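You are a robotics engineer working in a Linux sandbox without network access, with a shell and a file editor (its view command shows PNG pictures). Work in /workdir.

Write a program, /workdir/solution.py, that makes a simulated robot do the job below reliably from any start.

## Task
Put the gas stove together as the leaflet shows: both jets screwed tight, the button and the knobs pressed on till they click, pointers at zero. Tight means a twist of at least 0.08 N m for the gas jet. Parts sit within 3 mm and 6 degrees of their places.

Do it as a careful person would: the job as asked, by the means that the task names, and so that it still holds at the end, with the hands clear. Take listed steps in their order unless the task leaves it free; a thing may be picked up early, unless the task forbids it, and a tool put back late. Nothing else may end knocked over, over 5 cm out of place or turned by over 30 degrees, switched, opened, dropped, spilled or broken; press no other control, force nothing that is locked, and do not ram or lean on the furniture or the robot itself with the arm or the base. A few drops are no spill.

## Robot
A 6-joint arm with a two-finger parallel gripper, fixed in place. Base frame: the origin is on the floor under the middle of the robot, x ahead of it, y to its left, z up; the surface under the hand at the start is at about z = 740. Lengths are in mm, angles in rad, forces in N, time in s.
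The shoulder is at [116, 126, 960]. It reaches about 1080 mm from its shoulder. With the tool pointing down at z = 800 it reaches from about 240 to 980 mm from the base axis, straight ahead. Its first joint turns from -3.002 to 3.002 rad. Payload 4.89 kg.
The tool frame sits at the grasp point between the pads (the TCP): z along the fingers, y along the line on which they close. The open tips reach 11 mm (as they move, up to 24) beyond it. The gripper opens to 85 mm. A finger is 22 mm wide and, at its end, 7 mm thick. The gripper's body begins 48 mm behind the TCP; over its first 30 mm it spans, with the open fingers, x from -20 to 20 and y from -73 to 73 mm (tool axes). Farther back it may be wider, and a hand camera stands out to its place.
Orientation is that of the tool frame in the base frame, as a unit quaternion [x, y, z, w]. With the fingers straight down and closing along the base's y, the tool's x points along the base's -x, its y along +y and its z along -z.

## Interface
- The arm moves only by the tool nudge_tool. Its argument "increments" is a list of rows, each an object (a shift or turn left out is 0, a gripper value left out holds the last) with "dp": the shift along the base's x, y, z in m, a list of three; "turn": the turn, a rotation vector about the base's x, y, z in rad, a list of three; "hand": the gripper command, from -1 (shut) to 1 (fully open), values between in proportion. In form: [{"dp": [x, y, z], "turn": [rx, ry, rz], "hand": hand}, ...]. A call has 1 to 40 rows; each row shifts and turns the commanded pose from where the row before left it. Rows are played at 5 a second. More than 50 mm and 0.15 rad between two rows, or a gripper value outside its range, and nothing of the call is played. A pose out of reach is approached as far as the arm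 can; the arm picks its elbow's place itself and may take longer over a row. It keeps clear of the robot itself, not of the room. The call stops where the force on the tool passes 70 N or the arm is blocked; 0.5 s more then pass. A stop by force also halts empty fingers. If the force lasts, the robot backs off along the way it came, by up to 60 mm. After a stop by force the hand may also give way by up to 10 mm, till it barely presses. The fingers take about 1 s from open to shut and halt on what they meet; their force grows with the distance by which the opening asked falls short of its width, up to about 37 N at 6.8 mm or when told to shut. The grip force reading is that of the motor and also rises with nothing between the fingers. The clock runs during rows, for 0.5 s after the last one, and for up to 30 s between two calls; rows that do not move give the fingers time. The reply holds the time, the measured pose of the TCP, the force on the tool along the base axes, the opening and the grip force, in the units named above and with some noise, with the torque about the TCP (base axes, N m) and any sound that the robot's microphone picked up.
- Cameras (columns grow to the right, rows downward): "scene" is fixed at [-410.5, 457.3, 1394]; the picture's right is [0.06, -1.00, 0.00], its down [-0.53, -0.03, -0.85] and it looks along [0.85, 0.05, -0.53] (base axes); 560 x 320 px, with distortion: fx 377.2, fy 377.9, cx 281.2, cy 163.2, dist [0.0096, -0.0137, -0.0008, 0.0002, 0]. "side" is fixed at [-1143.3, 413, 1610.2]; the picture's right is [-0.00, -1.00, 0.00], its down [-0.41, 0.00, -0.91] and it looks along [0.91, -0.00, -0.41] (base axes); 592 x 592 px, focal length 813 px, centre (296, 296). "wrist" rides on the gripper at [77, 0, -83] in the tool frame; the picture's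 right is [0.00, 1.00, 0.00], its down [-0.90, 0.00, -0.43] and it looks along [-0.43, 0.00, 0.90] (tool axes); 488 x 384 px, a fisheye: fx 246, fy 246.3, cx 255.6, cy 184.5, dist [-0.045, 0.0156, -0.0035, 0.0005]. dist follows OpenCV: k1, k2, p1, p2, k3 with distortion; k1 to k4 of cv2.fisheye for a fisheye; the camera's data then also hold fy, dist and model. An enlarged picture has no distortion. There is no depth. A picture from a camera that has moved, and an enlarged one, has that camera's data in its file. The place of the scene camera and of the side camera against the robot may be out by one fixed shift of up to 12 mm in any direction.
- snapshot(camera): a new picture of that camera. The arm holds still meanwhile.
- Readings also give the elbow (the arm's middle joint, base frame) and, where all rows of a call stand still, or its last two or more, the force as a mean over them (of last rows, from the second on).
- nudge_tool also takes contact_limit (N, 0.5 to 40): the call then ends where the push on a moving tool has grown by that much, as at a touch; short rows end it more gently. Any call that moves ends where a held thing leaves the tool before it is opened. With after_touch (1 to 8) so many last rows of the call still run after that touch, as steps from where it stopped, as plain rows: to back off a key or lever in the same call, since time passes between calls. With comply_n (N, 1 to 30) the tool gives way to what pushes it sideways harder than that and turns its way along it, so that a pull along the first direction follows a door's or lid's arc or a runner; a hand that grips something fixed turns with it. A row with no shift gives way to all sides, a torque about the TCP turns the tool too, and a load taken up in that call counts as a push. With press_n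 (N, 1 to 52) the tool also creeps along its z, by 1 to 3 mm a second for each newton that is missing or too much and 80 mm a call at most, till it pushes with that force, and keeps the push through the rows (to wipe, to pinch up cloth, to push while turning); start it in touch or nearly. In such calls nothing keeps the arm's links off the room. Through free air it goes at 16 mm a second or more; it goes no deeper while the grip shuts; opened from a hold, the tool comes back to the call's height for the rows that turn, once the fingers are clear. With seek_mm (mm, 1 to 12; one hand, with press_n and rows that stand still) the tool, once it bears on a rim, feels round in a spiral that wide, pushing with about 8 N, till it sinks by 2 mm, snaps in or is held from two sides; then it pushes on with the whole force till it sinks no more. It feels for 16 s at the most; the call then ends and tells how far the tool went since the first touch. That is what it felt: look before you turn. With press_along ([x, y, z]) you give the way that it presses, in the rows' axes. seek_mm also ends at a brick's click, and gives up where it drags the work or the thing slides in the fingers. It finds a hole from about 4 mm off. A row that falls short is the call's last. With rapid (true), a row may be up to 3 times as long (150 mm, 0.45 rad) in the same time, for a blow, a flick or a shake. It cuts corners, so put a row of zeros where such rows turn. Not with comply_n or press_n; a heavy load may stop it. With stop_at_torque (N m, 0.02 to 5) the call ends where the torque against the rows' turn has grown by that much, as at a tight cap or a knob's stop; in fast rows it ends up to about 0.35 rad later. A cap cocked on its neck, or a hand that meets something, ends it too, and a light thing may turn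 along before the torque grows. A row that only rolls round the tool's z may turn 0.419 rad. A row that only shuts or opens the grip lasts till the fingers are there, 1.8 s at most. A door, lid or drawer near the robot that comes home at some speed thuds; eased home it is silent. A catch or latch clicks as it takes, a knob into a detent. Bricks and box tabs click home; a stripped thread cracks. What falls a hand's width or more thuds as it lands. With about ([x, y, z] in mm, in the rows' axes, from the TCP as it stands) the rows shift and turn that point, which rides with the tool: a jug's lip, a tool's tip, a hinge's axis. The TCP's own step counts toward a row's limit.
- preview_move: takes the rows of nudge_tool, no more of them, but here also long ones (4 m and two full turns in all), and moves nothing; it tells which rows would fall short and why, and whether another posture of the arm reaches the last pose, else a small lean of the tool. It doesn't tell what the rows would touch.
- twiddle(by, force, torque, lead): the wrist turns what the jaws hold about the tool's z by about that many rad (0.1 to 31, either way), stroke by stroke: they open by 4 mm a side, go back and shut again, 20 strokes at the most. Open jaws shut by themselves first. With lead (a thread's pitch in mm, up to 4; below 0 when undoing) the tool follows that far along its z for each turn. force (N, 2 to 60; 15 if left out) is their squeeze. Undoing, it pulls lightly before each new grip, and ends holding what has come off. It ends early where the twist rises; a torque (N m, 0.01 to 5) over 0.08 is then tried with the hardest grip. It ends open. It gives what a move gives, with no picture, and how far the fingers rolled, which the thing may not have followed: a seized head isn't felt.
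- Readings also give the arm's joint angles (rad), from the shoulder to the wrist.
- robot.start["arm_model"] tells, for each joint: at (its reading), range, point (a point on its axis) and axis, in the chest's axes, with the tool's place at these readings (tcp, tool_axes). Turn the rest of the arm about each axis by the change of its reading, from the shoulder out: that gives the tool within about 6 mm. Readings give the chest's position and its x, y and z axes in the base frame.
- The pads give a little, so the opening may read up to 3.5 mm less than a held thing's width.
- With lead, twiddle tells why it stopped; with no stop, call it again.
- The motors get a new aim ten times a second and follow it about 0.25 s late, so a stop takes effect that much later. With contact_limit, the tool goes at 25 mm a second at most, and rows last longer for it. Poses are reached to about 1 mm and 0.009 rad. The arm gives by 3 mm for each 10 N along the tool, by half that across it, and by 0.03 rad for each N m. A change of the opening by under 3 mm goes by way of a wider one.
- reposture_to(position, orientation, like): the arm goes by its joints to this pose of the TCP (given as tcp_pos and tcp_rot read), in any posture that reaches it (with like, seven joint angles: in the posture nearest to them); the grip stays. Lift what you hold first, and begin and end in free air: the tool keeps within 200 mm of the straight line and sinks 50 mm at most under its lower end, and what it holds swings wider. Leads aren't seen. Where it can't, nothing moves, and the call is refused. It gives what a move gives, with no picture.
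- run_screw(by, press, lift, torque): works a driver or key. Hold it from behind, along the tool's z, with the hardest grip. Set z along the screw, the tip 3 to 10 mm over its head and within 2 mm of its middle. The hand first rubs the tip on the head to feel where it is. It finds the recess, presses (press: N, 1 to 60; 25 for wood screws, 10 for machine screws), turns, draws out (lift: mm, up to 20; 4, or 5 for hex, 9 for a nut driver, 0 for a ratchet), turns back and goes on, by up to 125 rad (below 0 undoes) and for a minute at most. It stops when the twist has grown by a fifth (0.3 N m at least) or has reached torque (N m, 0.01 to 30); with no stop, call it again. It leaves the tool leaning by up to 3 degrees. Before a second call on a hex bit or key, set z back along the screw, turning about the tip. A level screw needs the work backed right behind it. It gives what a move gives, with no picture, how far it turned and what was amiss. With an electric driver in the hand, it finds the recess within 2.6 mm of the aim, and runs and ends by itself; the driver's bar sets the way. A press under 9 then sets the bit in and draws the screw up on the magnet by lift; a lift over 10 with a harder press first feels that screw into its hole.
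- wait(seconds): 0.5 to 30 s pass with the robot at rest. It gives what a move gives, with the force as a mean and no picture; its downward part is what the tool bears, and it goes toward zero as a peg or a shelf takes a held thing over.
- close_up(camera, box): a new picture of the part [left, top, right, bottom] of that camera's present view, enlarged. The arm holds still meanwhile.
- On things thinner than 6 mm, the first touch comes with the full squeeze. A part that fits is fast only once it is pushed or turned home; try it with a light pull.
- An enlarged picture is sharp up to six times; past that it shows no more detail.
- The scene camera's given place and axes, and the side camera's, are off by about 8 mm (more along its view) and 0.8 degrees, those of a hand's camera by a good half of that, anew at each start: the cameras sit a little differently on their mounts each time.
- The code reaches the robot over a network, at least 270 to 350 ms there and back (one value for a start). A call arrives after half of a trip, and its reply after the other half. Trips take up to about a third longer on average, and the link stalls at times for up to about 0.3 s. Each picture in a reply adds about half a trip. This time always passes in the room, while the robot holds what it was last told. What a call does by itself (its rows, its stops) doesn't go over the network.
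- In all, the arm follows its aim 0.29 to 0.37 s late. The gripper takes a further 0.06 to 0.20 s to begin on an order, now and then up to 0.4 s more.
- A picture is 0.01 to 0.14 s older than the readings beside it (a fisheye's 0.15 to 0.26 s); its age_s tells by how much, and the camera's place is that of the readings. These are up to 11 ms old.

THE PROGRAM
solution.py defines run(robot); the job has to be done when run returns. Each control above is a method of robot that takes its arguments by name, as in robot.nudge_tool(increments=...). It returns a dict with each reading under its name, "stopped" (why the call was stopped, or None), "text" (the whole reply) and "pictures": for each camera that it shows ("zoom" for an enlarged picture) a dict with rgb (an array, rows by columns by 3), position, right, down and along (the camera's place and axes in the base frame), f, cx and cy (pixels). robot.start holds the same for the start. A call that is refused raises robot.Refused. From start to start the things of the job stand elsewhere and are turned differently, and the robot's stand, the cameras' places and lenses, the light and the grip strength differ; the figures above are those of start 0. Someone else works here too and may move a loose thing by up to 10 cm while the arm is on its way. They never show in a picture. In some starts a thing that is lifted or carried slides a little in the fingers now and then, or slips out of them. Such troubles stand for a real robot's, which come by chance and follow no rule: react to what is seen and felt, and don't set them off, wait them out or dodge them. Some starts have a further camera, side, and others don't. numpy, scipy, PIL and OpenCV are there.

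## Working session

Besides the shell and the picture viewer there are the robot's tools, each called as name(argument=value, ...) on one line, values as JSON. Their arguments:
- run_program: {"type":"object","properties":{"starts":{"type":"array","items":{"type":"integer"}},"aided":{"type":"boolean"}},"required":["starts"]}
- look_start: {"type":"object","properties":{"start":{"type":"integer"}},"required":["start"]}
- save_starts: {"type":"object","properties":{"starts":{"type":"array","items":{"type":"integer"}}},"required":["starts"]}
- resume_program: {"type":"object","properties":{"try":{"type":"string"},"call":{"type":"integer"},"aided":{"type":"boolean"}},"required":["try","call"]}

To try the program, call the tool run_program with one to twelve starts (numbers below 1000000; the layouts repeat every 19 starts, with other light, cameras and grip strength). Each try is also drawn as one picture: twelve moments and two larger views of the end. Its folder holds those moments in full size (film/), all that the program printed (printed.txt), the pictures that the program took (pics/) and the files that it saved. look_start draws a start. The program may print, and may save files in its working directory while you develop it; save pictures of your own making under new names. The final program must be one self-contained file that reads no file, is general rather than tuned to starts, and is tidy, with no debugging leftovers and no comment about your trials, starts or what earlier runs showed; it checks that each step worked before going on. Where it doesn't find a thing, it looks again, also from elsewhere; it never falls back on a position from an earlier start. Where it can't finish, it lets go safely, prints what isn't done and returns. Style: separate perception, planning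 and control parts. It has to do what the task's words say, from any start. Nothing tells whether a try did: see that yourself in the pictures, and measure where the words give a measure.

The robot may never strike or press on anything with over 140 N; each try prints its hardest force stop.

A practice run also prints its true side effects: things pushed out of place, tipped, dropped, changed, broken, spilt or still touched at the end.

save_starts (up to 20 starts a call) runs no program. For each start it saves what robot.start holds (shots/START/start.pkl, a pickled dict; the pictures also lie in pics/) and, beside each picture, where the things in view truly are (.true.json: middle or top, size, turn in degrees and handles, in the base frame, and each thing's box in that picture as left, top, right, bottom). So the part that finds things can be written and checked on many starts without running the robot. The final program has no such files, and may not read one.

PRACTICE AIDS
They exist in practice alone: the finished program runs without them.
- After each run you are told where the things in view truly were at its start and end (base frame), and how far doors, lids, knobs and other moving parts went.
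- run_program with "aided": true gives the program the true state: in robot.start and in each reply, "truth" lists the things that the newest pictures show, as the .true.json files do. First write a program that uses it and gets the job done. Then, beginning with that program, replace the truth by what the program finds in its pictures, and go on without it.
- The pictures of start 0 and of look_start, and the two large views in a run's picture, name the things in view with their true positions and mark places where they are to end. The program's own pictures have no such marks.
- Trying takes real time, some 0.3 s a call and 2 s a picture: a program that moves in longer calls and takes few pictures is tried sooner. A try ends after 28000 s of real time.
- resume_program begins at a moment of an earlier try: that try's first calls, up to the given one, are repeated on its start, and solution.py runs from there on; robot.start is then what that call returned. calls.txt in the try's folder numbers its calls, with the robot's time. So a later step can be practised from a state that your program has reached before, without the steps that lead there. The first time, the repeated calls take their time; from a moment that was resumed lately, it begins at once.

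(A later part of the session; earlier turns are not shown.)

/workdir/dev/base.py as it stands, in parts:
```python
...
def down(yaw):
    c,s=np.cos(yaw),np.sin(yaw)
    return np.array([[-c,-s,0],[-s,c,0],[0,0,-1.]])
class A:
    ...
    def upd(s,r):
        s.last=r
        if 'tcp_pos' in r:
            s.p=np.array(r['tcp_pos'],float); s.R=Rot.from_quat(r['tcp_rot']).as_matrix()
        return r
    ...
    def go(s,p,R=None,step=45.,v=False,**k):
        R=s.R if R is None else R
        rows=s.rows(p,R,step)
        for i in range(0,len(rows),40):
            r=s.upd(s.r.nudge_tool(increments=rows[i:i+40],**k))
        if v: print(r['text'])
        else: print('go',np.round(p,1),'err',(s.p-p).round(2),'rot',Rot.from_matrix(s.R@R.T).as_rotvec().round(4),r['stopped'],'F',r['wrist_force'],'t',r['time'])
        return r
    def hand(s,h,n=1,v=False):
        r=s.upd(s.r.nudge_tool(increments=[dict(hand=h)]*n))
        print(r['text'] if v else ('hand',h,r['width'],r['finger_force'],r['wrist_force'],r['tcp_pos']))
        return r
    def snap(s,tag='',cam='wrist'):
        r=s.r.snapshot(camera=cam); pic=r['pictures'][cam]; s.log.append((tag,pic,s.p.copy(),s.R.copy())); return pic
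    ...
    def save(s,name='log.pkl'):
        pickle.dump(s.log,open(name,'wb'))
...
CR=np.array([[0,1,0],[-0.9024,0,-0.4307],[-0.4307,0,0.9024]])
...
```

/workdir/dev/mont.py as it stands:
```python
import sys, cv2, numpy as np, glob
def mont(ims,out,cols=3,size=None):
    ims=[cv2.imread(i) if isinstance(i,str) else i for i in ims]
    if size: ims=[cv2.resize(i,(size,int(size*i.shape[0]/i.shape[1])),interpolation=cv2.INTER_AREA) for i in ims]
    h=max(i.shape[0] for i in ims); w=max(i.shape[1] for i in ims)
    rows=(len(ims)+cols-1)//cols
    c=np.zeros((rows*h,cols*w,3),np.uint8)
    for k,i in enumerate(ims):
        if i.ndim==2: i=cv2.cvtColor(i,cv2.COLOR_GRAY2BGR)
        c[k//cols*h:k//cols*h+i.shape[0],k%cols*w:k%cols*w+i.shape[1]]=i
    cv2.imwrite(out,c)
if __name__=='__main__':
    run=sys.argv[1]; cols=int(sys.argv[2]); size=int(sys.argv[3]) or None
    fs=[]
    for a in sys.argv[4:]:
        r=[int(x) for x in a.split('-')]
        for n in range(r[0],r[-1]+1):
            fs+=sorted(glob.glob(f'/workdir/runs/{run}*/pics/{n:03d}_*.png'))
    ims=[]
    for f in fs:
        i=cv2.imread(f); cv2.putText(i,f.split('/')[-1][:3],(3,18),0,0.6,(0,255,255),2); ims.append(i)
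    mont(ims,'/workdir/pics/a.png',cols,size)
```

View /workdir/pics/c.png

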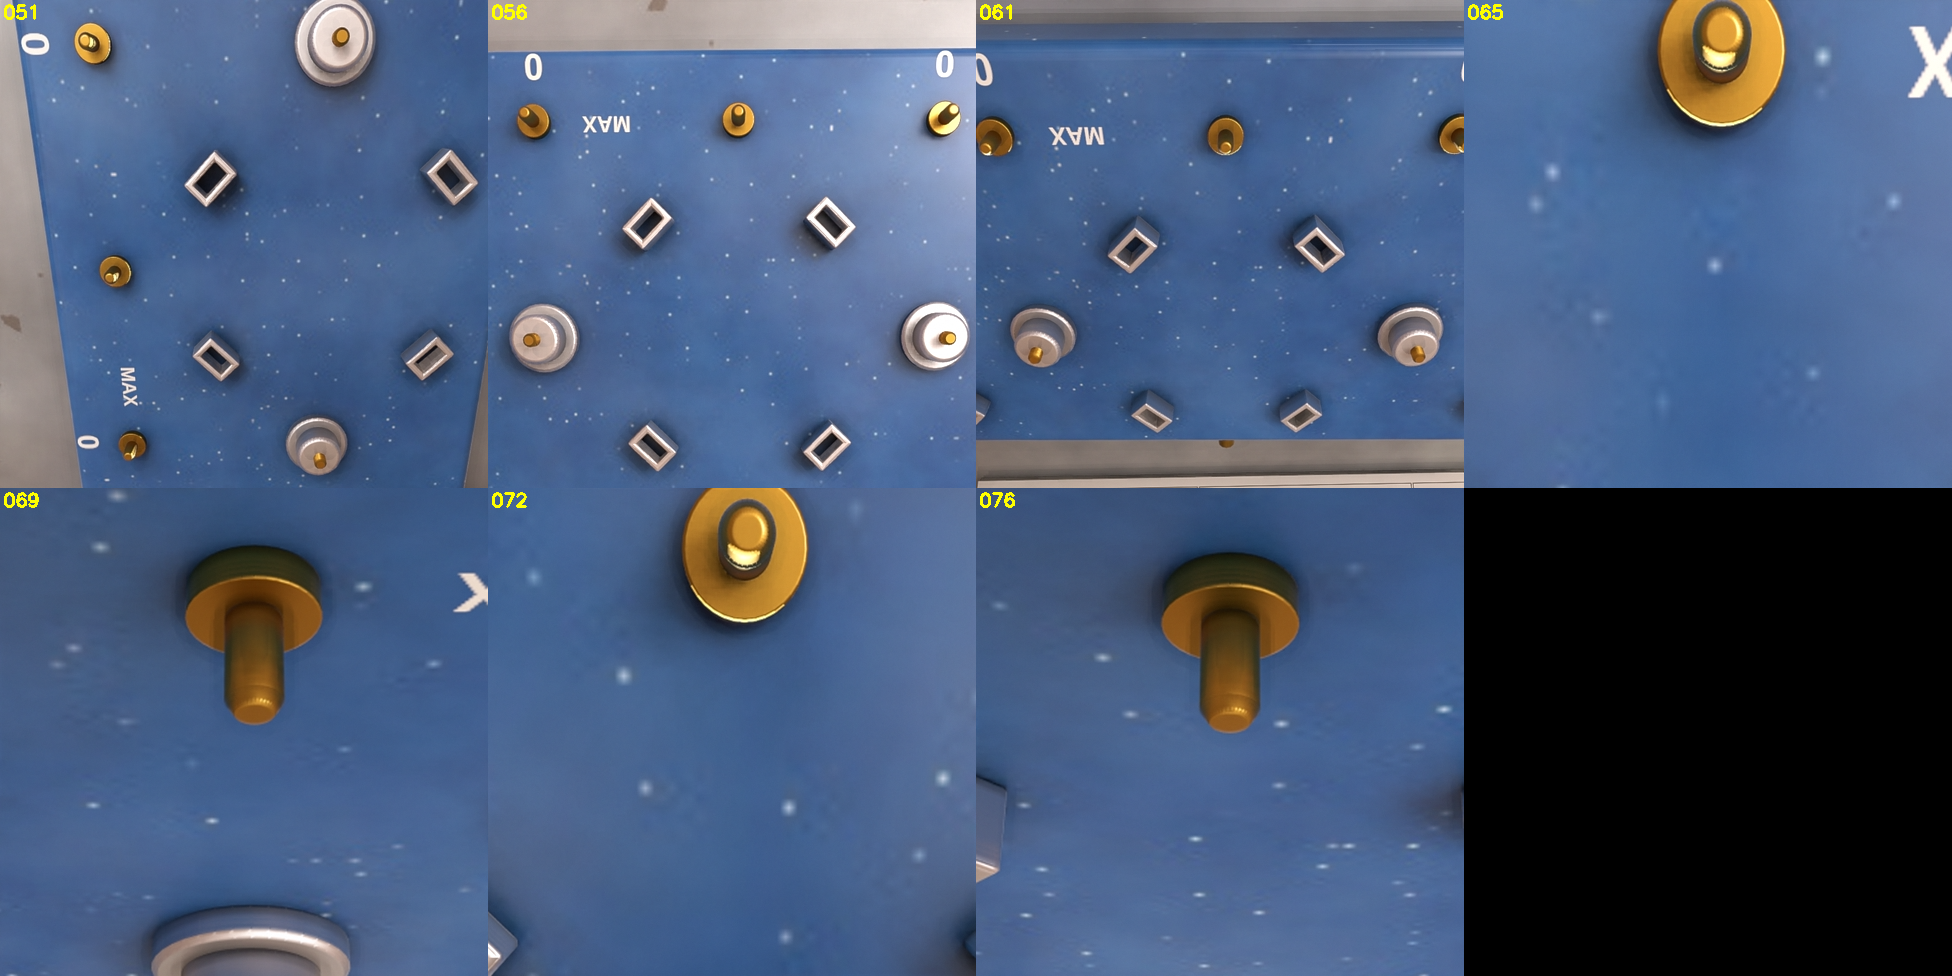

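View /workdir/pics/a.png

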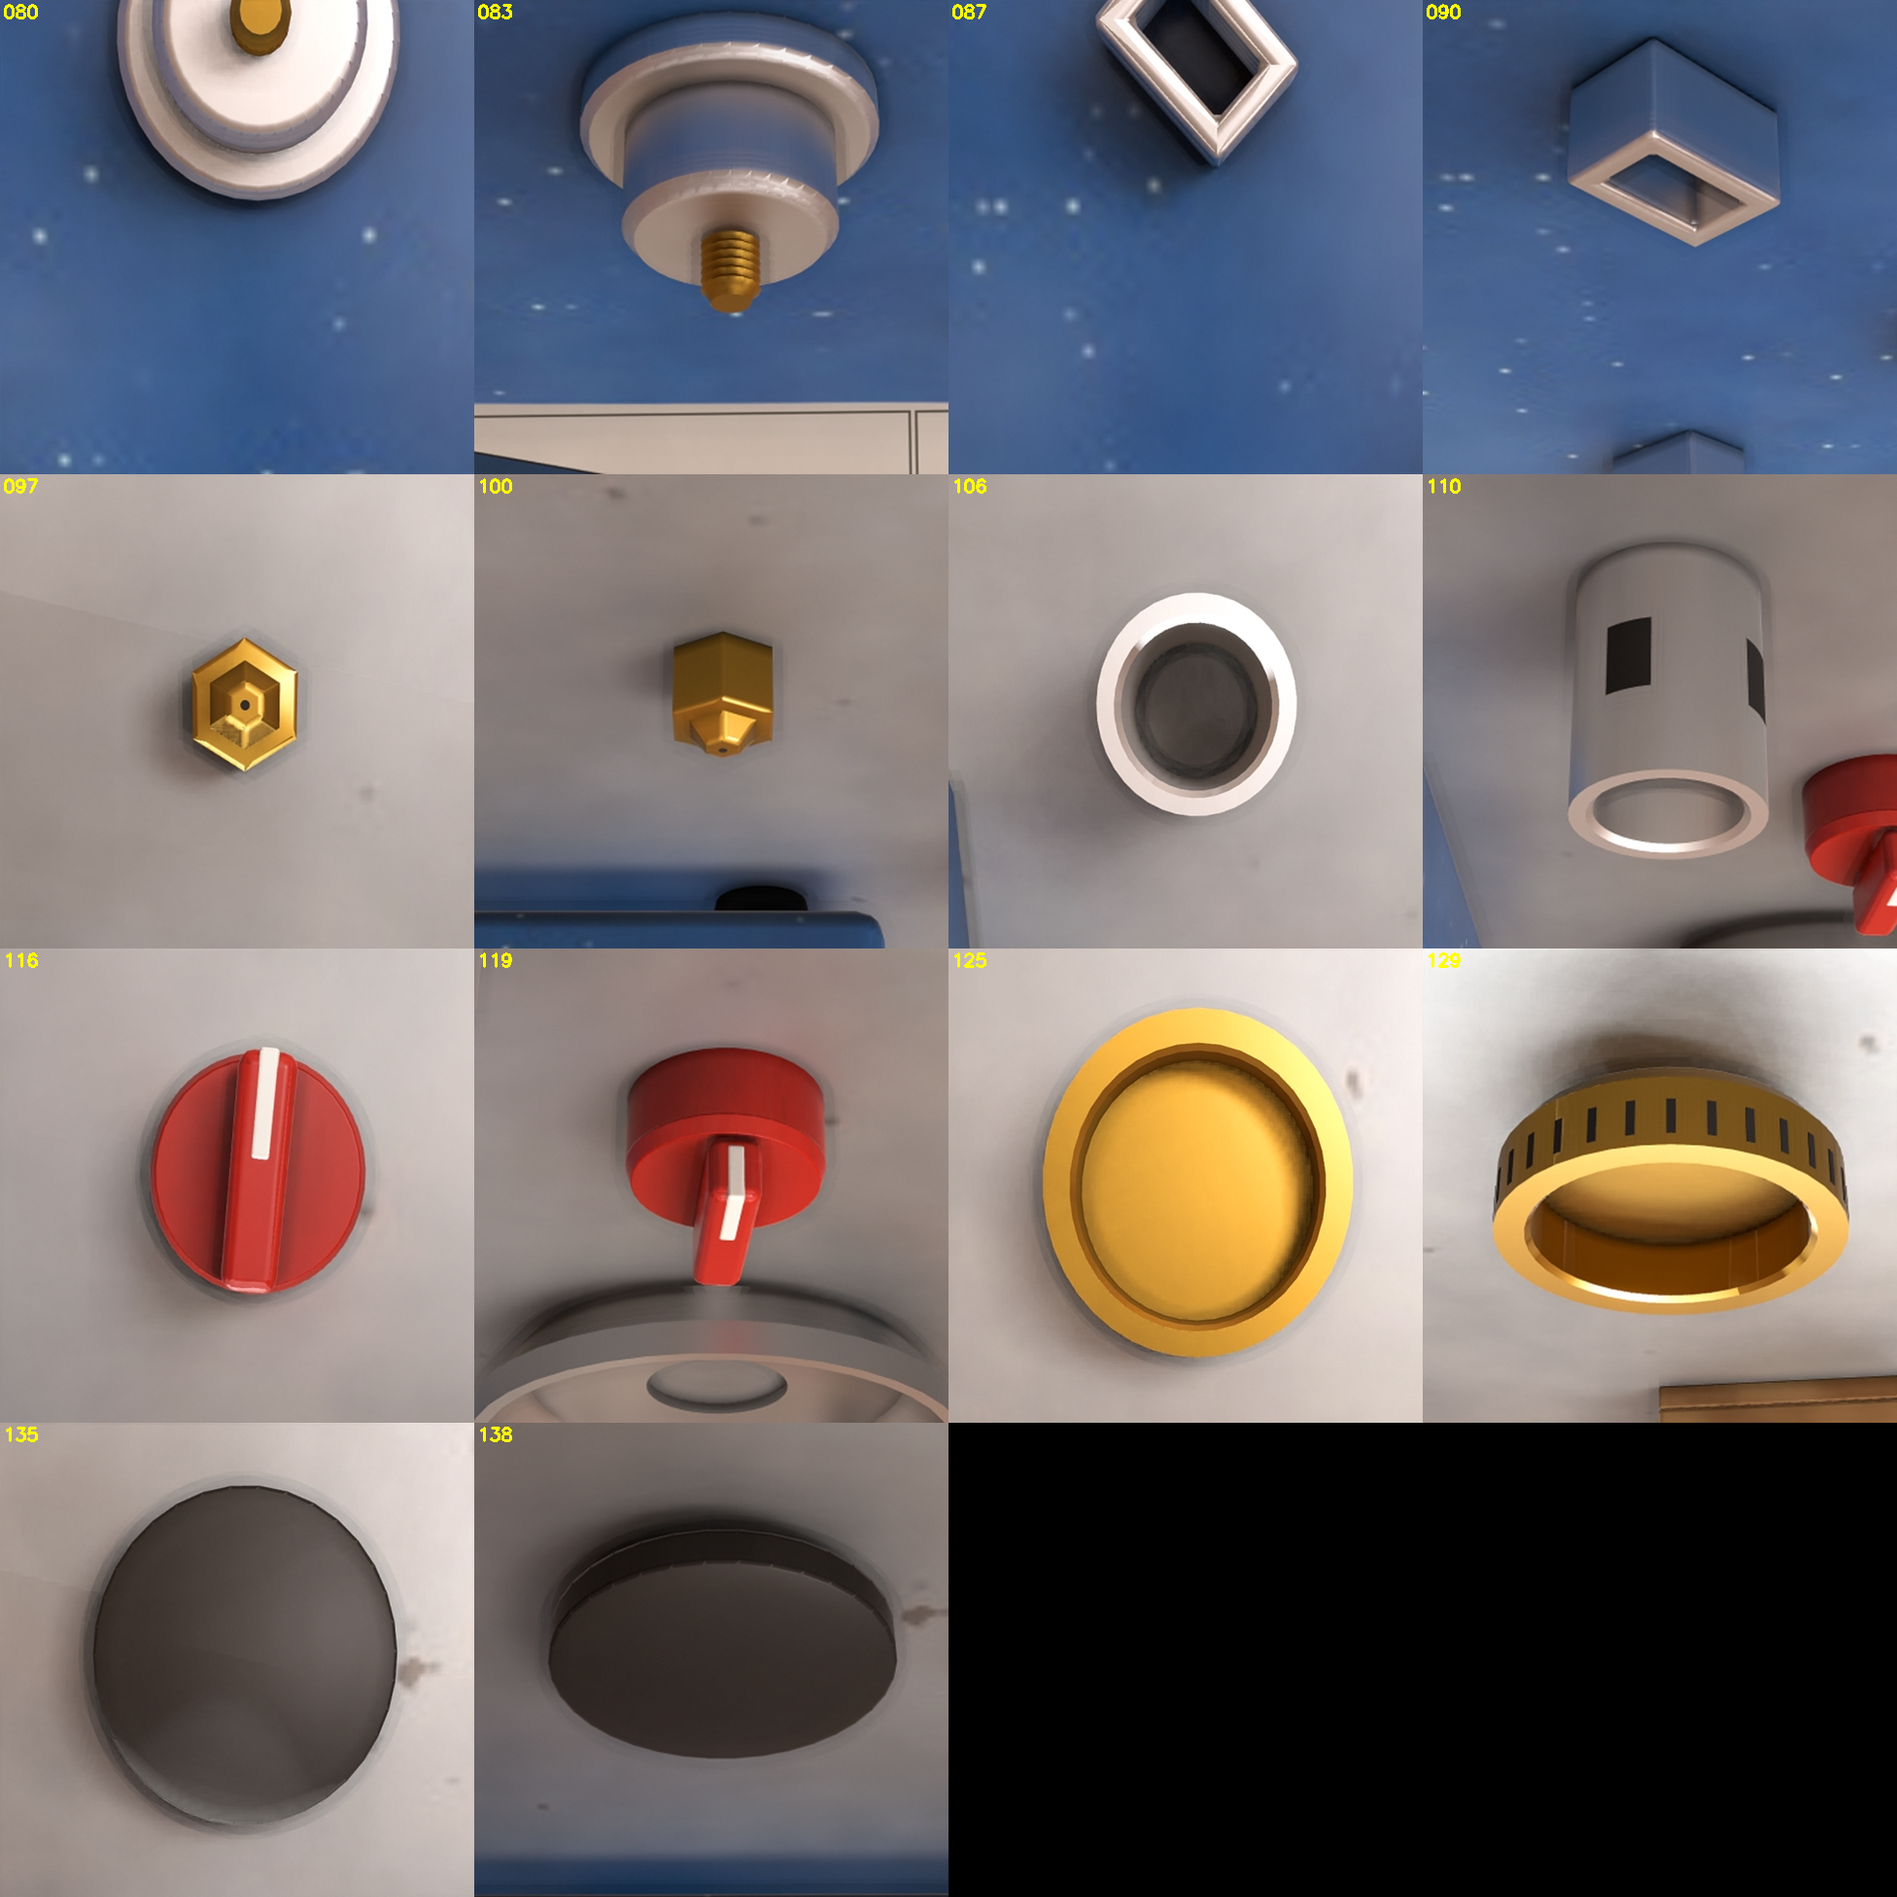

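```bash
cd /workdir; cat > dev/cal0.py <<'E'
import pickle, numpy as np, cv2
from scipy.spatial.transform import Rotation as Rot
from scipy.spatial import cKDTree
from scipy.optimize import least_squares
log=pickle.load(open('runs/004_start0/log.pkl','rb'))
def axes(p): 
    M=np.array([p['right'],p['down'],p['along']]).T
    u,_,v=np.linalg.svd(M); return u@v
for t,p,tp,tR in log[:12]:
    print(t,(tR.T@(p['position']-tp)).round(2),Rot.from_matrix(tR.T@axes(p)).as_rotvec().round(4),p['f'])
def speck(p):
    im=p['rgb'].astype(np.float32); g=im[...,0]
    blue=(im[...,2]>1.15*im[...,0]).astype(np.uint8)
    blue=cv2.morphologyEx(blue,cv2.MORPH_CLOSE,np.ones((7,7),np.uint8))
    blue=cv2.erode(blue,np.ones((9,9),np.uint8))
    d=cv2.GaussianBlur(g,(0,0),1.2)-cv2.GaussianBlur(g,(0,0),3)
    mx=(d==cv2.dilate(d,np.ones((7,7))))&(d>6)&(blue>0)
    out=[]
    for y,x in zip(*np.nonzero(mx)):
        if min(x,y)<4 or max(x,y)>482: continue
        dx=(d[y,x+1]-d[y,x-1])/2/(2*d[y,x]-d[y,x+1]-d[y,x-1]); dy=(d[y+1,x]-d[y-1,x])/2/(2*d[y,x]-d[y+1,x]-d[y-1,x])
        out.append((x+dx,y+dy))
    return np.array(out)
V=[l[1] for l in log if l[0]=='cal']
S=[speck(p) for p in V]
print([len(s) for s in S])
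def back(p,uv,x):
    A=axes(p); o=p['position']+A@x[:3]; A=A@Rot.from_rotvec(x[3:6]).as_matrix()
    f=p['f']*(1+x[7])
    d=np.c_[(uv[:,0]-p['cx'])/f,(uv[:,1]-p['cy'])/f,np.ones(len(uv))]@A.T
    z=x[6]
    for _ in range(2):
        q=o+d*((z-o[2])/d[:,2])[:,None]
        z=x[6]+x[8]*(q[:,0]-527)+x[9]*(q[:,1]-476)
    return q[:,:2]
x=np.zeros(10); x[6]=780
def match(a,b,rng,tol):
    d=(a[:,None]-b[None]).reshape(-1,2); d=d[np.hypot(*d.T)<rng]
    t=cKDTree(d); n=t.query_ball_point(d,tol,return_length=True); s=d[np.argmax(n)]
    dist,j=cKDTree(b).query(a-s); i=np.nonzero(dist<tol)[0]
    return i,j[i],s
for it,(rng,tol) in enumerate([(20,1.2),(5,0.8),(2,0.6)]):
    P=[back(p,s,x) for p,s in zip(V,S)]
    M=[]
    for a in range(len(V)):
        for b in range(a):
            i,j,s=match(P[a],P[b],rng,tol)
            if b==0: print(it,a,b,len(i),s.round(2))
            if len(i)>15: M.append((a,b,i,j))
    def res(x,free):
        P=[back(p,s,x) for p,s in zip(V,S)]
        return np.concatenate([(P[a][i]-P[b][j]).ravel() for a,b,i,j in M]+[x[7:]*free])
    r=least_squares(res,x,args=(1e5,),loss='soft_l1',f_scale=0.3,x_scale='jac'); x=r.x
    print(x.round(4),np.sqrt(np.mean(r.fun**2)))
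P=[back(p,s,x) for p,s in zip(V,S)]
for a,b,i,j in M:
    if b==0: print(a,(P[a][i]-P[b][j]).mean(0).round(2),(P[a][i]-P[b][j]).std(0).round(2))
np.save('dev/x004.npy',x)
r=least_squares(res,x,args=(0,),loss='soft_l1',f_scale=0.3,x_scale='jac'); x=r.x
print(x.round(4),np.sqrt(np.mean(r.fun**2)))
P=[back(p,s,x) for p,s in zip(V,S)]
for a,b,i,j in M:
    if b==0: print(a,(P[a][i]-P[b][j]).mean(0).round(2),(P[a][i]-P[b][j]).std(0).round(2))
E
python3 dev/cal0.py
```

```text
cal [ 76.35   0.4  -81.69] [-0.3483 -0.3483  1.5437] 615.2
cal [ 7.608e+01 -2.000e-02 -8.128e+01] [-0.3471 -0.3498  1.5449] 623.8
cal [ 76.88  -0.41 -81.47] [-0.3483 -0.3488  1.5459] 620.3
cal [ 77.19  -0.86 -81.19] [-0.3498 -0.3473  1.544 ] 619.5
cal [ 76.14  -0.4  -81.28] [-0.3478 -0.3483  1.5444] 400.7
cal [ 7.628e+01  6.000e-02 -8.150e+01] [-0.348  -0.3495  1.5443] 399.5
cal [ 76.82   0.72 -81.25] [-0.3498 -0.3487  1.5434] 399.7
cal [ 77.41   0.29 -81.58] [-0.3496 -0.3495  1.5436] 403.1
cal [ 78.12  -0.09 -81.44] [-0.3495 -0.35    1.543 ] 613.9
cal [ 77.42   0.51 -81.24] [-0.3477 -0.3507  1.5436] 622.1
cal [ 75.55   0.71 -81.91] [-0.3482 -0.3495  1.545 ] 617.7
cal [ 76.89   0.39 -81.24] [-0.3488 -0.3502  1.5438] 620.3
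[185, 168, 158, 152, 178, 179, 172, 157, 150, 161, 167, 175]
0 1 0 142 [ 2.03 -2.01]
0 2 0 129 [ 4.89 -1.62]
0 3 0 130 [5.79 0.44]
0 4 0 144 [ 2.24 -2.49]
0 5 0 152 [ 0.32 -0.45]
0 6 0 146 [0.87 2.79]
0 7 0 118 [3.88 3.59]
0 8 0 134 [5.48 2.41]
0 9 0 146 [2.41 3.04]
0 10 0 154 [-0.75 -0.43]
0 11 0 155 [1.3  0.82]
[-4.456000e-01  3.704600e+00  5.490600e+00  4.500000e-03 -4.700000e-03
  4.300000e-03  7.840567e+02  0.000000e+00  0.000000e+00 -0.000000e+00] 0.19027325208869492
1 1 0 140 [-0.07  0.24]
1 2 0 129 [0.15 0.07]
1 3 0 129 [0.08 0.17]
1 4 0 143 [0.13 0.21]
1 5 0 157 [0.4  0.25]
1 6 0 146 [0.26 0.22]
1 7 0 132 [0.24 0.13]
1 8 0 133 [0.17 0.24]
1 9 0 145 [ 0.19 -0.07]
1 10 0 153 [0.1  0.28]
1 11 0 153 [0.19 0.07]
[-4.541000e-01  3.688100e+00  5.623600e+00  4.500000e-03 -4.600000e-03
  3.800000e-03  7.840724e+02  0.000000e+00  0.000000e+00 -0.000000e+00] 0.1728705761861837
2 1 0 139 [-0.01  0.23]
2 2 0 129 [0.15 0.07]
2 3 0 128 [0.06 0.13]
2 4 0 142 [0.13 0.24]
2 5 0 155 [0.14 0.49]
2 6 0 144 [0.26 0.48]
2 7 0 132 [0.24 0.05]
2 8 0 133 [0.18 0.12]
2 9 0 145 [0.28 0.06]
2 10 0 152 [-0.11  0.07]
2 11 0 152 [0.2  0.01]
[-4.542000e-01  3.691300e+00  5.622400e+00  4.500000e-03 -4.500000e-03
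  3.800000e-03  7.840683e+02  0.000000e+00  0.000000e+00 -0.000000e+00] 0.16691486805904612
1 [0.03 0.14] [0.07 0.07]
2 [0.23 0.07] [0.07 0.05]
3 [0.14 0.18] [0.09 0.08]
4 [0.17 0.14] [0.08 0.09]
5 [0.26 0.04] [0.06 0.1 ]
6 [0.14 0.22] [0.07 0.1 ]
7 [0.26 0.1 ] [0.07 0.1 ]
8 [0.15 0.19] [0.07 0.08]
9 [0.12 0.01] [0.08 0.1 ]
10 [0.14 0.34] [0.09 0.1 ]
11 [0.36 0.09] [0.1  0.08]
[-4.586000e-01  3.676800e+00  5.618100e+00  4.700000e-03 -4.400000e-03
  3.200000e-03  7.840404e+02  1.000000e-03  4.000000e-04 -8.000000e-04] 0.16597908735696276
1 [0.03 0.14] [0.07 0.07]
2 [0.22 0.07] [0.06 0.05]
3 [0.14 0.18] [0.08 0.09]
4 [0.17 0.14] [0.07 0.08]
5 [0.26 0.04] [0.06 0.1 ]
6 [0.14 0.23] [0.07 0.11]
7 [0.25 0.11] [0.06 0.1 ]
8 [0.15 0.18] [0.07 0.07]
9 [0.12 0.  ] [0.08 0.11]
10 [0.14 0.34] [0.09 0.09]
11 [0.36 0.09] [0.1  0.08]
```

```bash
cd /workdir; python3 - <<'E'
import pickle, numpy as np
from scipy.spatial.transform import Rotation as Rot
np.set_printoptions(suppress=True,linewidth=200)
def axes(p): 
    M=np.array([p['right'],p['down'],p['along']]).T
    u,_,v=np.linalg.svd(M); return u@v
for s in range(19):
    d=pickle.load(open(f'shots/{s}/start.pkl','rb')); p=d['pictures']['wrist']
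    R=Rot.from_quat(d['tcp_rot']).as_matrix()
    am=d['arm_model']
    print(s,(R.T@(p['position']-d['tcp_pos'])).round(2),(R.T@axes(p)).T.ravel().round(4),p['cx'],p['cy'],p['f'],p['dist'], (np.array(am['tcp'])+d['chest position']-d['tcp_pos']).round(1), d['tcp_rot'],d['width'])
log=pickle.load(open('runs/004_start0/log.pkl','rb'))
for t,p,tp,tR in log:
    A=axes(p); CR=np.array([[0,1,0],[-0.9024,0,-0.4307],[-0.4307,0,0.9024]])
    R=A@CR
    print(t,tp,(p['position']-R@[77,0,-83]-tp).round(2),Rot.from_matrix(R@tR.T).as_rotvec().round(4))
E
```

```text
0 [ 76.4   0.8 -81.1] [-0.0014  1.      0.0001 -0.9025 -0.0012 -0.4307 -0.4307 -0.0007  0.9025] 255.6 184.5 246.0 [-0.045   0.0156 -0.0035  0.0005] [ 0.1  0.2 -0.3] [0.0, 1.0, 0.0, 0.0] 85.3
1 [ 76.6   0.5 -81.6] [-0.0012  1.      0.0014 -0.9023 -0.0005 -0.4311 -0.4311 -0.0018  0.9023] 255.6 184.5 246.0 [-0.045   0.0156 -0.0035  0.0005] [ 0.2 -0.1  0. ] [0.0, 1.0, 0.0, 0.0] 85.3
2 [ 76.7   0.6 -81.8] [-0.0001  1.      0.0006 -0.9024  0.0002 -0.4309 -0.4309 -0.0006  0.9024] 255.6 184.5 246.0 [-0.045   0.0156 -0.0035  0.0005] [0. 0. 0.] [0.0, 1.0, 0.0, 0.0] 85.2
3 [ 77.4    0.16 -82.1 ] [-0.0006  1.     -0.0011 -0.903  -0.001  -0.4296 -0.4296  0.0008  0.903 ] 255.6 184.5 246.0 [-0.045   0.0156 -0.0035  0.0005] [ 0.  -0.2  0. ] [0.0, 1.0, 0.001, 0.0] 85.2
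4 [ 76.3   -0.61 -81.4 ] [-0.0011  1.     -0.0015 -0.9025 -0.0017 -0.4308 -0.4308  0.0009  0.9025] 255.6 184.5 246.0 [-0.045   0.0156 -0.0035  0.0005] [ 0.  -0.4  0.1] [-0.001, 1.0, -0.001, 0.0] 85.4
5 [ 77.1   0.3 -81.9] [-0.0012  1.      0.0002 -0.9026 -0.001  -0.4305 -0.4305 -0.0007  0.9026] 255.6 184.5 246.0 [-0.045   0.0156 -0.0035  0.0005] [ 0.2  0.1 -0.1] [0.0, 1.0, 0.0, 0.0] 85.5
6 [ 77.9    0.06 -81.3 ] [-0.0025  1.      0.0013 -0.9031 -0.0017 -0.4294 -0.4294 -0.0023  0.9031] 255.6 184.5 246.0 [-0.045   0.0156 -0.0035  0.0005] [-0.3 -0.2 -0.1] [-0.001, 1.0, 0.0, 0.0] 85.1
7 [ 77.5   0.  -81.9] [ 0.0014  1.     -0.0016 -0.9034  0.0005 -0.4289 -0.4289  0.002   0.9034] 255.6 184.5 246.0 [-0.045   0.0156 -0.0035  0.0005] [-0.1  0.   0. ] [0.0, 1.0, 0.0, 0.0] 85.3
8 [ 76.6  -0.5 -81.7] [-0.0001  1.      0.0007 -0.9022  0.0002 -0.4313 -0.4313 -0.0007  0.9022] 255.6 184.5 246.0 [-0.045   0.0156 -0.0035  0.0005] [ 0.2  0.1 -0.2] [0.0, 1.0, 0.0, 0.0] 85.2
9 [ 76.5   -0.12 -81.5 ] [-0.0023  1.      0.0006 -0.9026 -0.0019 -0.4305 -0.4305 -0.0016  0.9026] 255.6 184.5 246.0 [-0.045   0.0156 -0.0035  0.0005] [-0.1  0.1 -0.1] [-0.001, 1.0, 0.002, 0.0] 85.1
10 [ 76.6   0.6 -81.6] [-0.      1.     -0.0001 -0.9021 -0.0001 -0.4316 -0.4316  0.0001  0.9021] 255.6 184.5 246.0 [-0.045   0.0156 -0.0035  0.0005] [ 0.2 -0.1 -0.1] [0.0, 1.0, 0.0, 0.0] 85.3
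11 [ 75.8  -0.3 -81.2] [ 0.0001  1.     -0.0008 -0.9028 -0.0002 -0.43   -0.43    0.0007  0.9028] 255.6 184.5 246.0 [-0.045   0.0156 -0.0035  0.0005] [-0.1 -0.1 -0.1] [0.0, 1.0, 0.0, 0.0] 85.0
12 [ 76.1   0.6 -81.7] [ 0.0014  1.     -0.0003 -0.902   0.0011 -0.4317 -0.4317  0.0009  0.902 ] 255.6 184.5 246.0 [-0.045   0.0156 -0.0035  0.0005] [0.1 0.1 0.1] [0.0, 1.0, 0.0, 0.0] 85.0
13 [ 76.   -0.4 -81.4] [ 0.0001  1.      0.0009 -0.9032  0.0004 -0.4293 -0.4293 -0.0008  0.9032] 255.6 184.5 246.0 [-0.045   0.0156 -0.0035  0.0005] [-0.1 -0.1  0.1] [0.0, 1.0, 0.0, 0.0] 85.2
14 [ 76.8   0.5 -81.8] [ 0.0006  1.      0.0017 -0.9026  0.0012 -0.4306 -0.4306 -0.0013  0.9026] 255.6 184.5 246.0 [-0.045   0.0156 -0.0035  0.0005] [-0.1 -0.5 -0.1] [0.0, 1.0, 0.0, 0.0] 85.3
15 [ 76.9   0.3 -81.8] [-0.0001  1.     -0.001  -0.9027 -0.0005 -0.4303 -0.4303  0.0008  0.9027] 255.6 184.5 246.0 [-0.045   0.0156 -0.0035  0.0005] [ 0.2 -0.1 -0.1] [0.0, 1.0, 0.0, 0.0] 85.2
16 [ 76.7  -0.8 -81.7] [ 0.0003  1.      0.0008 -0.9025  0.0006 -0.4306 -0.4306 -0.0006  0.9025] 255.6 184.5 246.0 [-0.045   0.0156 -0.0035  0.0005] [ 0.1 -0.1  0. ] [0.0, 1.0, 0.0, 0.0] 85.5
17 [ 77.1   1.  -81.3] [ 0.0006  1.      0.0004 -0.9026  0.0007 -0.4305 -0.4305 -0.0001  0.9026] 255.6 184.5 246.0 [-0.045   0.0156 -0.0035  0.0005] [-0.2  0.1 -0.1] [0.0, 1.0, 0.0, 0.0] 85.1
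18 [ 77.1  -0.9 -81.7] [ 0.0004  1.     -0.0001 -0.9026  0.0003 -0.4306 -0.4306  0.0002  0.9026] 255.6 184.5 246.0 [-0.045   0.0156 -0.0035  0.0005] [-0.2 -0.4  0.1] [0.0, 1.0, 0.0, 0.0] 85.3
cal [515.  465.1 985.3] [ 0.17  0.6  -1.4 ] [-0.0007  0.0011 -0.0011]
cal [511.5 466.7 990.2] [ 0.13  0.87 -1.8 ] [-0.0008 -0.0014 -0.0027]
cal [509.1 463.2 988.2] [ 0.16  0.61 -1.6 ] [-0.0007 -0.0009 -0.0033]
cal [507.8 461.8 987.4] [-0.15  0.82 -1.88] [-0.0011 -0.0018 -0.0011]
cal [506.4 485.1 910.8] [ 0.34  0.82 -1.84] [-0.0016 -0.0003 -0.0017]
cal [529.6 479.7 909.9] [ 0.56  0.36 -1.55] [-0.0008  0.0002 -0.0019]
cal [535.5 455.3 910.5] [ 0.38  0.64 -1.74] [ 0.0008 -0.0003 -0.0008]
cal [517.8 439.5 910.3] [ 0.13  0.43 -1.39] [-0.0003 -0.0004 -0.0012]
cal [510.8 457.4 986.7] [ 0.18  1.07 -1.5 ] [-0.0006  0.0003 -0.0007]
cal [515.9 459.6 989.9] [-0.11  0.5  -1.76] [-0.001   0.0013 -0.0015]
cal [560.4 507.  977.2] [ 0.39  1.03 -1.49] [-0.0012 -0.0002 -0.0024]
cal [470.  423.4 979.2] [ 0.31  0.59 -1.62] [ 0.0001 -0.0002 -0.0016]
feat [473.5 549.2 857. ] [-0.24  0.44 -1.86] [ 0.0029 -0.0001 -0.0028]
feat [391.8 472.1 851.5] [ 0.52  1.15 -1.7 ] [-0.0021  0.0017 -0.0006]
feat [535.  481.5 857.2] [ 0.1   0.65 -1.58] [-0.0008 -0.001  -0.0024]
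feat [451.6 407.5 848.4] [ 0.44  0.69 -1.77] [-0.0011  0.0007 -0.0006]
feat [540.7 612.5 857.8] [ 1.04  0.7  -1.35] [ 0.0021 -0.0006 -0.001 ]
feat [461.2 536.2 850.5] [ 0.24  0.62 -2.12] [-0.0008  0.0018 -0.001 ]
feat [540.7 543.3 857.6] [-0.03  0.77 -1.34] [-0.0006 -0.0023 -0.0011]
feat [457.7 467.1 850.5] [ 0.42  0.74 -1.94] [-0.0016  0.0012 -0.0004]
jet [342.7 504.9 859.8] [ 0.39  0.95 -0.92] [ 0.0024 -0.0006 -0.0001]
jet [220.6 394.7 838.1] [ 0.39  0.85 -2.26] [-0.0026  0.0016  0.0005]
tube [339.6 606.6 861.4] [ 0.32  0.74 -1.89] [-0.0006  0.0001 -0.0019]
tube [221.3 496.8 850.5] [-0.01  1.51 -2.32] [-0.003   0.0002 -0.0017]
knob [361.2 684.5 859. ] [ 0.71  0.96 -1.98] [-0.0025 -0.0007  0.0002]
knob [240.7 572.8 844.5] [ 0.21  0.81 -1.65] [-0.0031 -0.0015 -0.0006]
crown [201.8 694.2 859.6] [ 0.68  0.69 -1.07] [-0.0035  0.0008 -0.0014]
crown [ 80.3 581.1 842.5] [ 0.26  1.1  -1.67] [-0.0026  0.0002 -0.002 ]
cap [416.9 406.3 857.2] [ 0.36  0.84 -2.33] [ 0.0011  0.0004 -0.0013]
cap [309.9 307.  838.8] [ 0.27  0.96 -1.16] [-0.0012  0.0016 -0.0025]
dish [444.6 759.8 858.8] [ 0.47  0.57 -1.66] [-0.0001  0.0001 -0.0015]
dish [324.6 646.8 839.5] [ 0.46  0.51 -1.96] [-0.0037  0.0011 -0.0028]
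button [795.5 180.6 860.7] [ 0.33  0.62 -1.62] [-0.0014 -0.0018 -0.0009]
button [673.8  69.6 841.2] [ 0.45  0.57 -2.04] [ 0.001   0.0035 -0.0003]
```

```bash
cd /workdir && cat > dev/e3.py <<'E'
def run(robot):
    a=A(robot)
    y0=np.radians(43)
    a.go([623,0,1080],down(y0))
    P=np.array([500,450,900.]); R=down(y0)
    cmd=None
    def n(rows,tag='',**k):
        p0=a.p.copy(); R0=a.R.copy()
        r=a.upd(robot.nudge_tool(increments=rows,**k))
        d=np.sum([x.get('dp',[0,0,0]) for x in rows],0)*1000
        print(tag,'asked',d.round(2),'got',(a.p-p0).round(2),'pos',(a.p-P).round(2),'rot',Rot.from_matrix(a.R@R.T).as_rotvec().round(4),r['time'],r['stopped'])
    a.go(P,R)
    for i in range(3): n([{}],'zero')
    for i in range(2):
        a.upd(robot.wait(seconds=1)); print('wait',(a.p-P).round(2))
    for i in range(6): n([dict(dp=[0.0003,0,0])],'x')
    for i in range(6): n([dict(dp=[-0.0003,0,0])],'x')
    for i in range(4): n([dict(dp=[0,0.001,0])],'y')
    for i in range(4): n([dict(dp=[0,-0.001,0])],'y')
    for i in range(4): n([dict(dp=[0,0,-0.005])],'z')
    for i in range(4): n([dict(dp=[0,0,0.005])],'z')
    for i in range(3):
        n([dict(dp=[0,0,-0.01])]*4,'Z'); n([{}]*2,'zero'); n([dict(dp=[0,0,0.01])]*4,'Z'); n([{}]*2,'zero')
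    for i in range(3):
        n([dict(dp=[0,0,-0.01])]*4,'Zc',contact_limit=5); n([dict(dp=[0,0,0.01])]*4+[{}]*3,'Z0')
    for i in range(3):
        n([dict(dp=[0.04,0,0])]*4,'X'); n([dict(dp=[-0.04,0,0])]*4,'X')
    for i in range(5): a.go(P,R)
    for i in range(3): n([dict(turn=[0.004,0,0])],'rx')
    for h in (0,-0.5,-1,1): a.hand(h); a.snap()
E
cat dev/base.py dev/e3.py > solution.py; python3 dev/mont.py 004 2 0 144-160
```

```text
(no output)
```

run_program(starts=[0])

```text
start 0: the program ran to its end; ended at 118 s after 75 calls; force stops 0; side effects: none; picture: runs/005_start0/film.png
truly, at the start (base frame, mm): gas stove body middle [527.0, 476.0, 775.0], turned -47.0 degrees; drip dish middle [389.0, 709.0, 749.0], turned -42.0 degrees; mixer tube middle [286.0, 556.0, 760.0], turned 157.0 degrees; large flame crown middle [146.0, 642.0, 752.0], turned 115.0 degrees; large burner cap middle [362.0, 356.0, 747.0], turned -82.0 degrees; lower pan bar middle [286.0, 800.0, 793.0], turned 50.0 degrees; upper pan bar middle [255.0, 825.0, 793.0], turned 50.0 degrees; drip dish middle [788.0, 374.0, 749.0], turned -46.0 degrees; mixer tube middle [459.0, 230.0, 760.0], turned 89.0 degrees; small flame crown middle [844.0, 115.0, 752.0], turned -178.0 degrees; small burner cap middle [633.0, 134.0, 747.0], turned -33.0 degrees; lower pan bar middle [837.0, 279.0, 793.0], turned 42.0 degrees; upper pan bar middle [864.0, 249.0, 793.0], turned 42.0 degrees; gas jet middle [288.0, 455.0, 748.0], turned 13.0 degrees; stove knob middle [307.0, 634.0, 753.0], turned -53.0 degrees; gas jet middle [378.0, 252.0, 748.0], turned 139.0 degrees
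truly, at the end (base frame, mm): gas stove body middle [527.0, 476.0, 775.0], turned -47.0 degrees; drip dish middle [389.0, 709.0, 749.0], turned -42.0 degrees; mixer tube middle [286.0, 556.0, 760.0], turned 157.0 degrees; large flame crown middle [146.0, 642.0, 752.0], turned 115.0 degrees; large burner cap middle [362.0, 356.0, 747.0], turned -82.0 degrees; lower pan bar middle [286.0, 800.0, 793.0], turned 50.0 degrees; upper pan bar middle [255.0, 825.0, 793.0], turned 50.0 degrees; drip dish middle [788.0, 374.0, 749.0], turned -46.0 degrees; mixer tube middle [459.0, 230.0, 760.0], turned 89.0 degrees; small flame crown middle [844.0, 115.0, 752.0], turned -178.0 degrees; small burner cap middle [633.0, 134.0, 747.0], turned -33.0 degrees; lower pan bar middle [837.0, 279.0, 793.0], turned 42.0 degrees; upper pan bar middle [864.0, 249.0, 793.0], turned 42.0 degrees; gas jet middle [288.0, 455.0, 748.0], turned 13.0 degrees; stove knob middle [307.0, 634.0, 753.0], turned -53.0 degrees; gas jet middle [378.0, 252.0, 748.0], turned 139.0 degrees
 0.2 0.1] pos [-0.2  1.3 -1.1] rot [-0.0078  0.0034  0.0012] 70.1 None
Zc asked [  0.   0. -40.] got [  0.4  -0.7 -40. ] pos [  0.2   0.6 -41.1] rot [-0.0078  0.0034  0.0012] 72.8 None
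Z0 asked [ 0.  0. 40.] got [-1.2  0.  40.3] pos [-1.   0.6 -0.8] rot [-0.0078  0.0034  0.0012] 75.3 None
Zc asked [  0.   0. -40.] got [  1.    0.1 -39.7] pos [  0.    0.7 -40.5] rot [-0.0078  0.0034  0.0012] 78.0 None
Z0 asked [ 0.  0. 40.] got [-0.3  0.4 40. ] pos [-0.3  1.1 -0.5] rot [-0.0078  0.0034  0.0012] 80.5 None
Zc asked [  0.   0. -40.] got [  0.9   0.1 -40. ] pos [  0.6   1.2 -40.5] rot [-0.0078  0.0034  0.0012] 83.2 None
Z0 asked [ 0.  0. 40.] got [-0.1  0.9 39.4] pos [ 0.5  2.1 -1.1] rot [-0.0078  0.0034  0.0012] 85.7 None
X asked [160.   0.   0.] got [ 1.595e+02  3.000e-01 -1.000e-01] pos [160.    2.4  -1.2] rot [-0.0067  0.006   0.0012] 87.6 None
X asked [-160.    0.    0.] got [-161.4   -0.4    1. ] pos [-1.4  2.  -0.2] rot [-0.0063 -0.0003  0.0012] 89.6 None
X asked [160.   0.   0.] got [158.9  -0.3  -3.6] pos [157.5   1.7  -3.8] rot [-0.0067  0.006   0.0012] 91.4 None
X asked [-160.    0.    0.] got [-158.9   -1.4    3.1] pos [-1.4  0.3 -0.7] rot [-0.0045  0.0004  0.0012] 93.3 None
X asked [160.   0.   0.] got [159.7  -0.2   0.2] pos [ 1.583e+02  1.000e-01 -5.000e-01] rot [-0.0067  0.006   0.0012] 95.4 None
X asked [-160.    0.    0.] got [-157.9    1.1    1.7] pos [0.4 1.2 1.2] rot [-0.0063 -0.0003  0.0012] 97.3 None
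go [500. 450. 900.] err [-0.4 -0.6 -0.6] rot [0.003  0.0033 0.0012] None F [-1.0, -0.1, 0.3] t 98.6
go [500. 450. 900.] err [-0.3 -0.6 -0.6] rot [0.003  0.0033 0.0012] None F [0.3, 0.6, 0.4] t 100.0
go [500. 450. 900.] err [ 0.4  0.6 -0.5] rot [-0.006  -0.0067 -0.0077] None F [0.4, 0.3, -0.3] t 101.2
go [500. 450. 900.] err [-0.4  0.5  0.4] rot [0.003  0.0033 0.0012] None F [0.5, -0.5, -0.4] t 102.5
go [500. 450. 900.] err [-0.3 -0.4 -0.6] rot [0.003  0.0033 0.0012] None F [0.5, 0.3, -0.3] t 103.7
rx asked [0 0 0] got [ 0.1 -0.1 -0.9] pos [-0.2 -0.5 -1.5] rot [0.003  0.0033 0.0012] 105.0 None
rx asked [0 0 0] got [0.  0.  0.1] pos [-0.2 -0.5 -1.4] rot [0.003  0.0033 0.0012] 106.3 None
rx asked [0 0 0] got [-0.1 -0.1  0. ] pos [-0.3 -0.6 -1.4] rot [ 0.013  -0.0056  0.0012] 107.5 None
('hand', 0, 42.6, 0.0, [-0.4, -0.4, -0.2], [499.7, 449.4, 898.6])
('hand', -0.5, 20.9, 0.2, [-0.6, 0.0, 0.5], [499.7, 449.4, 898.6])
('hand', -1, 0.2, 27.7, [-0.7, 0.3, -0.4], [499.7, 449.4, 898.6])
('hand', 1, 85.0, 0.0, [-0.5, -0.4, 0.6], [499.7, 449.4, 898.6])
```

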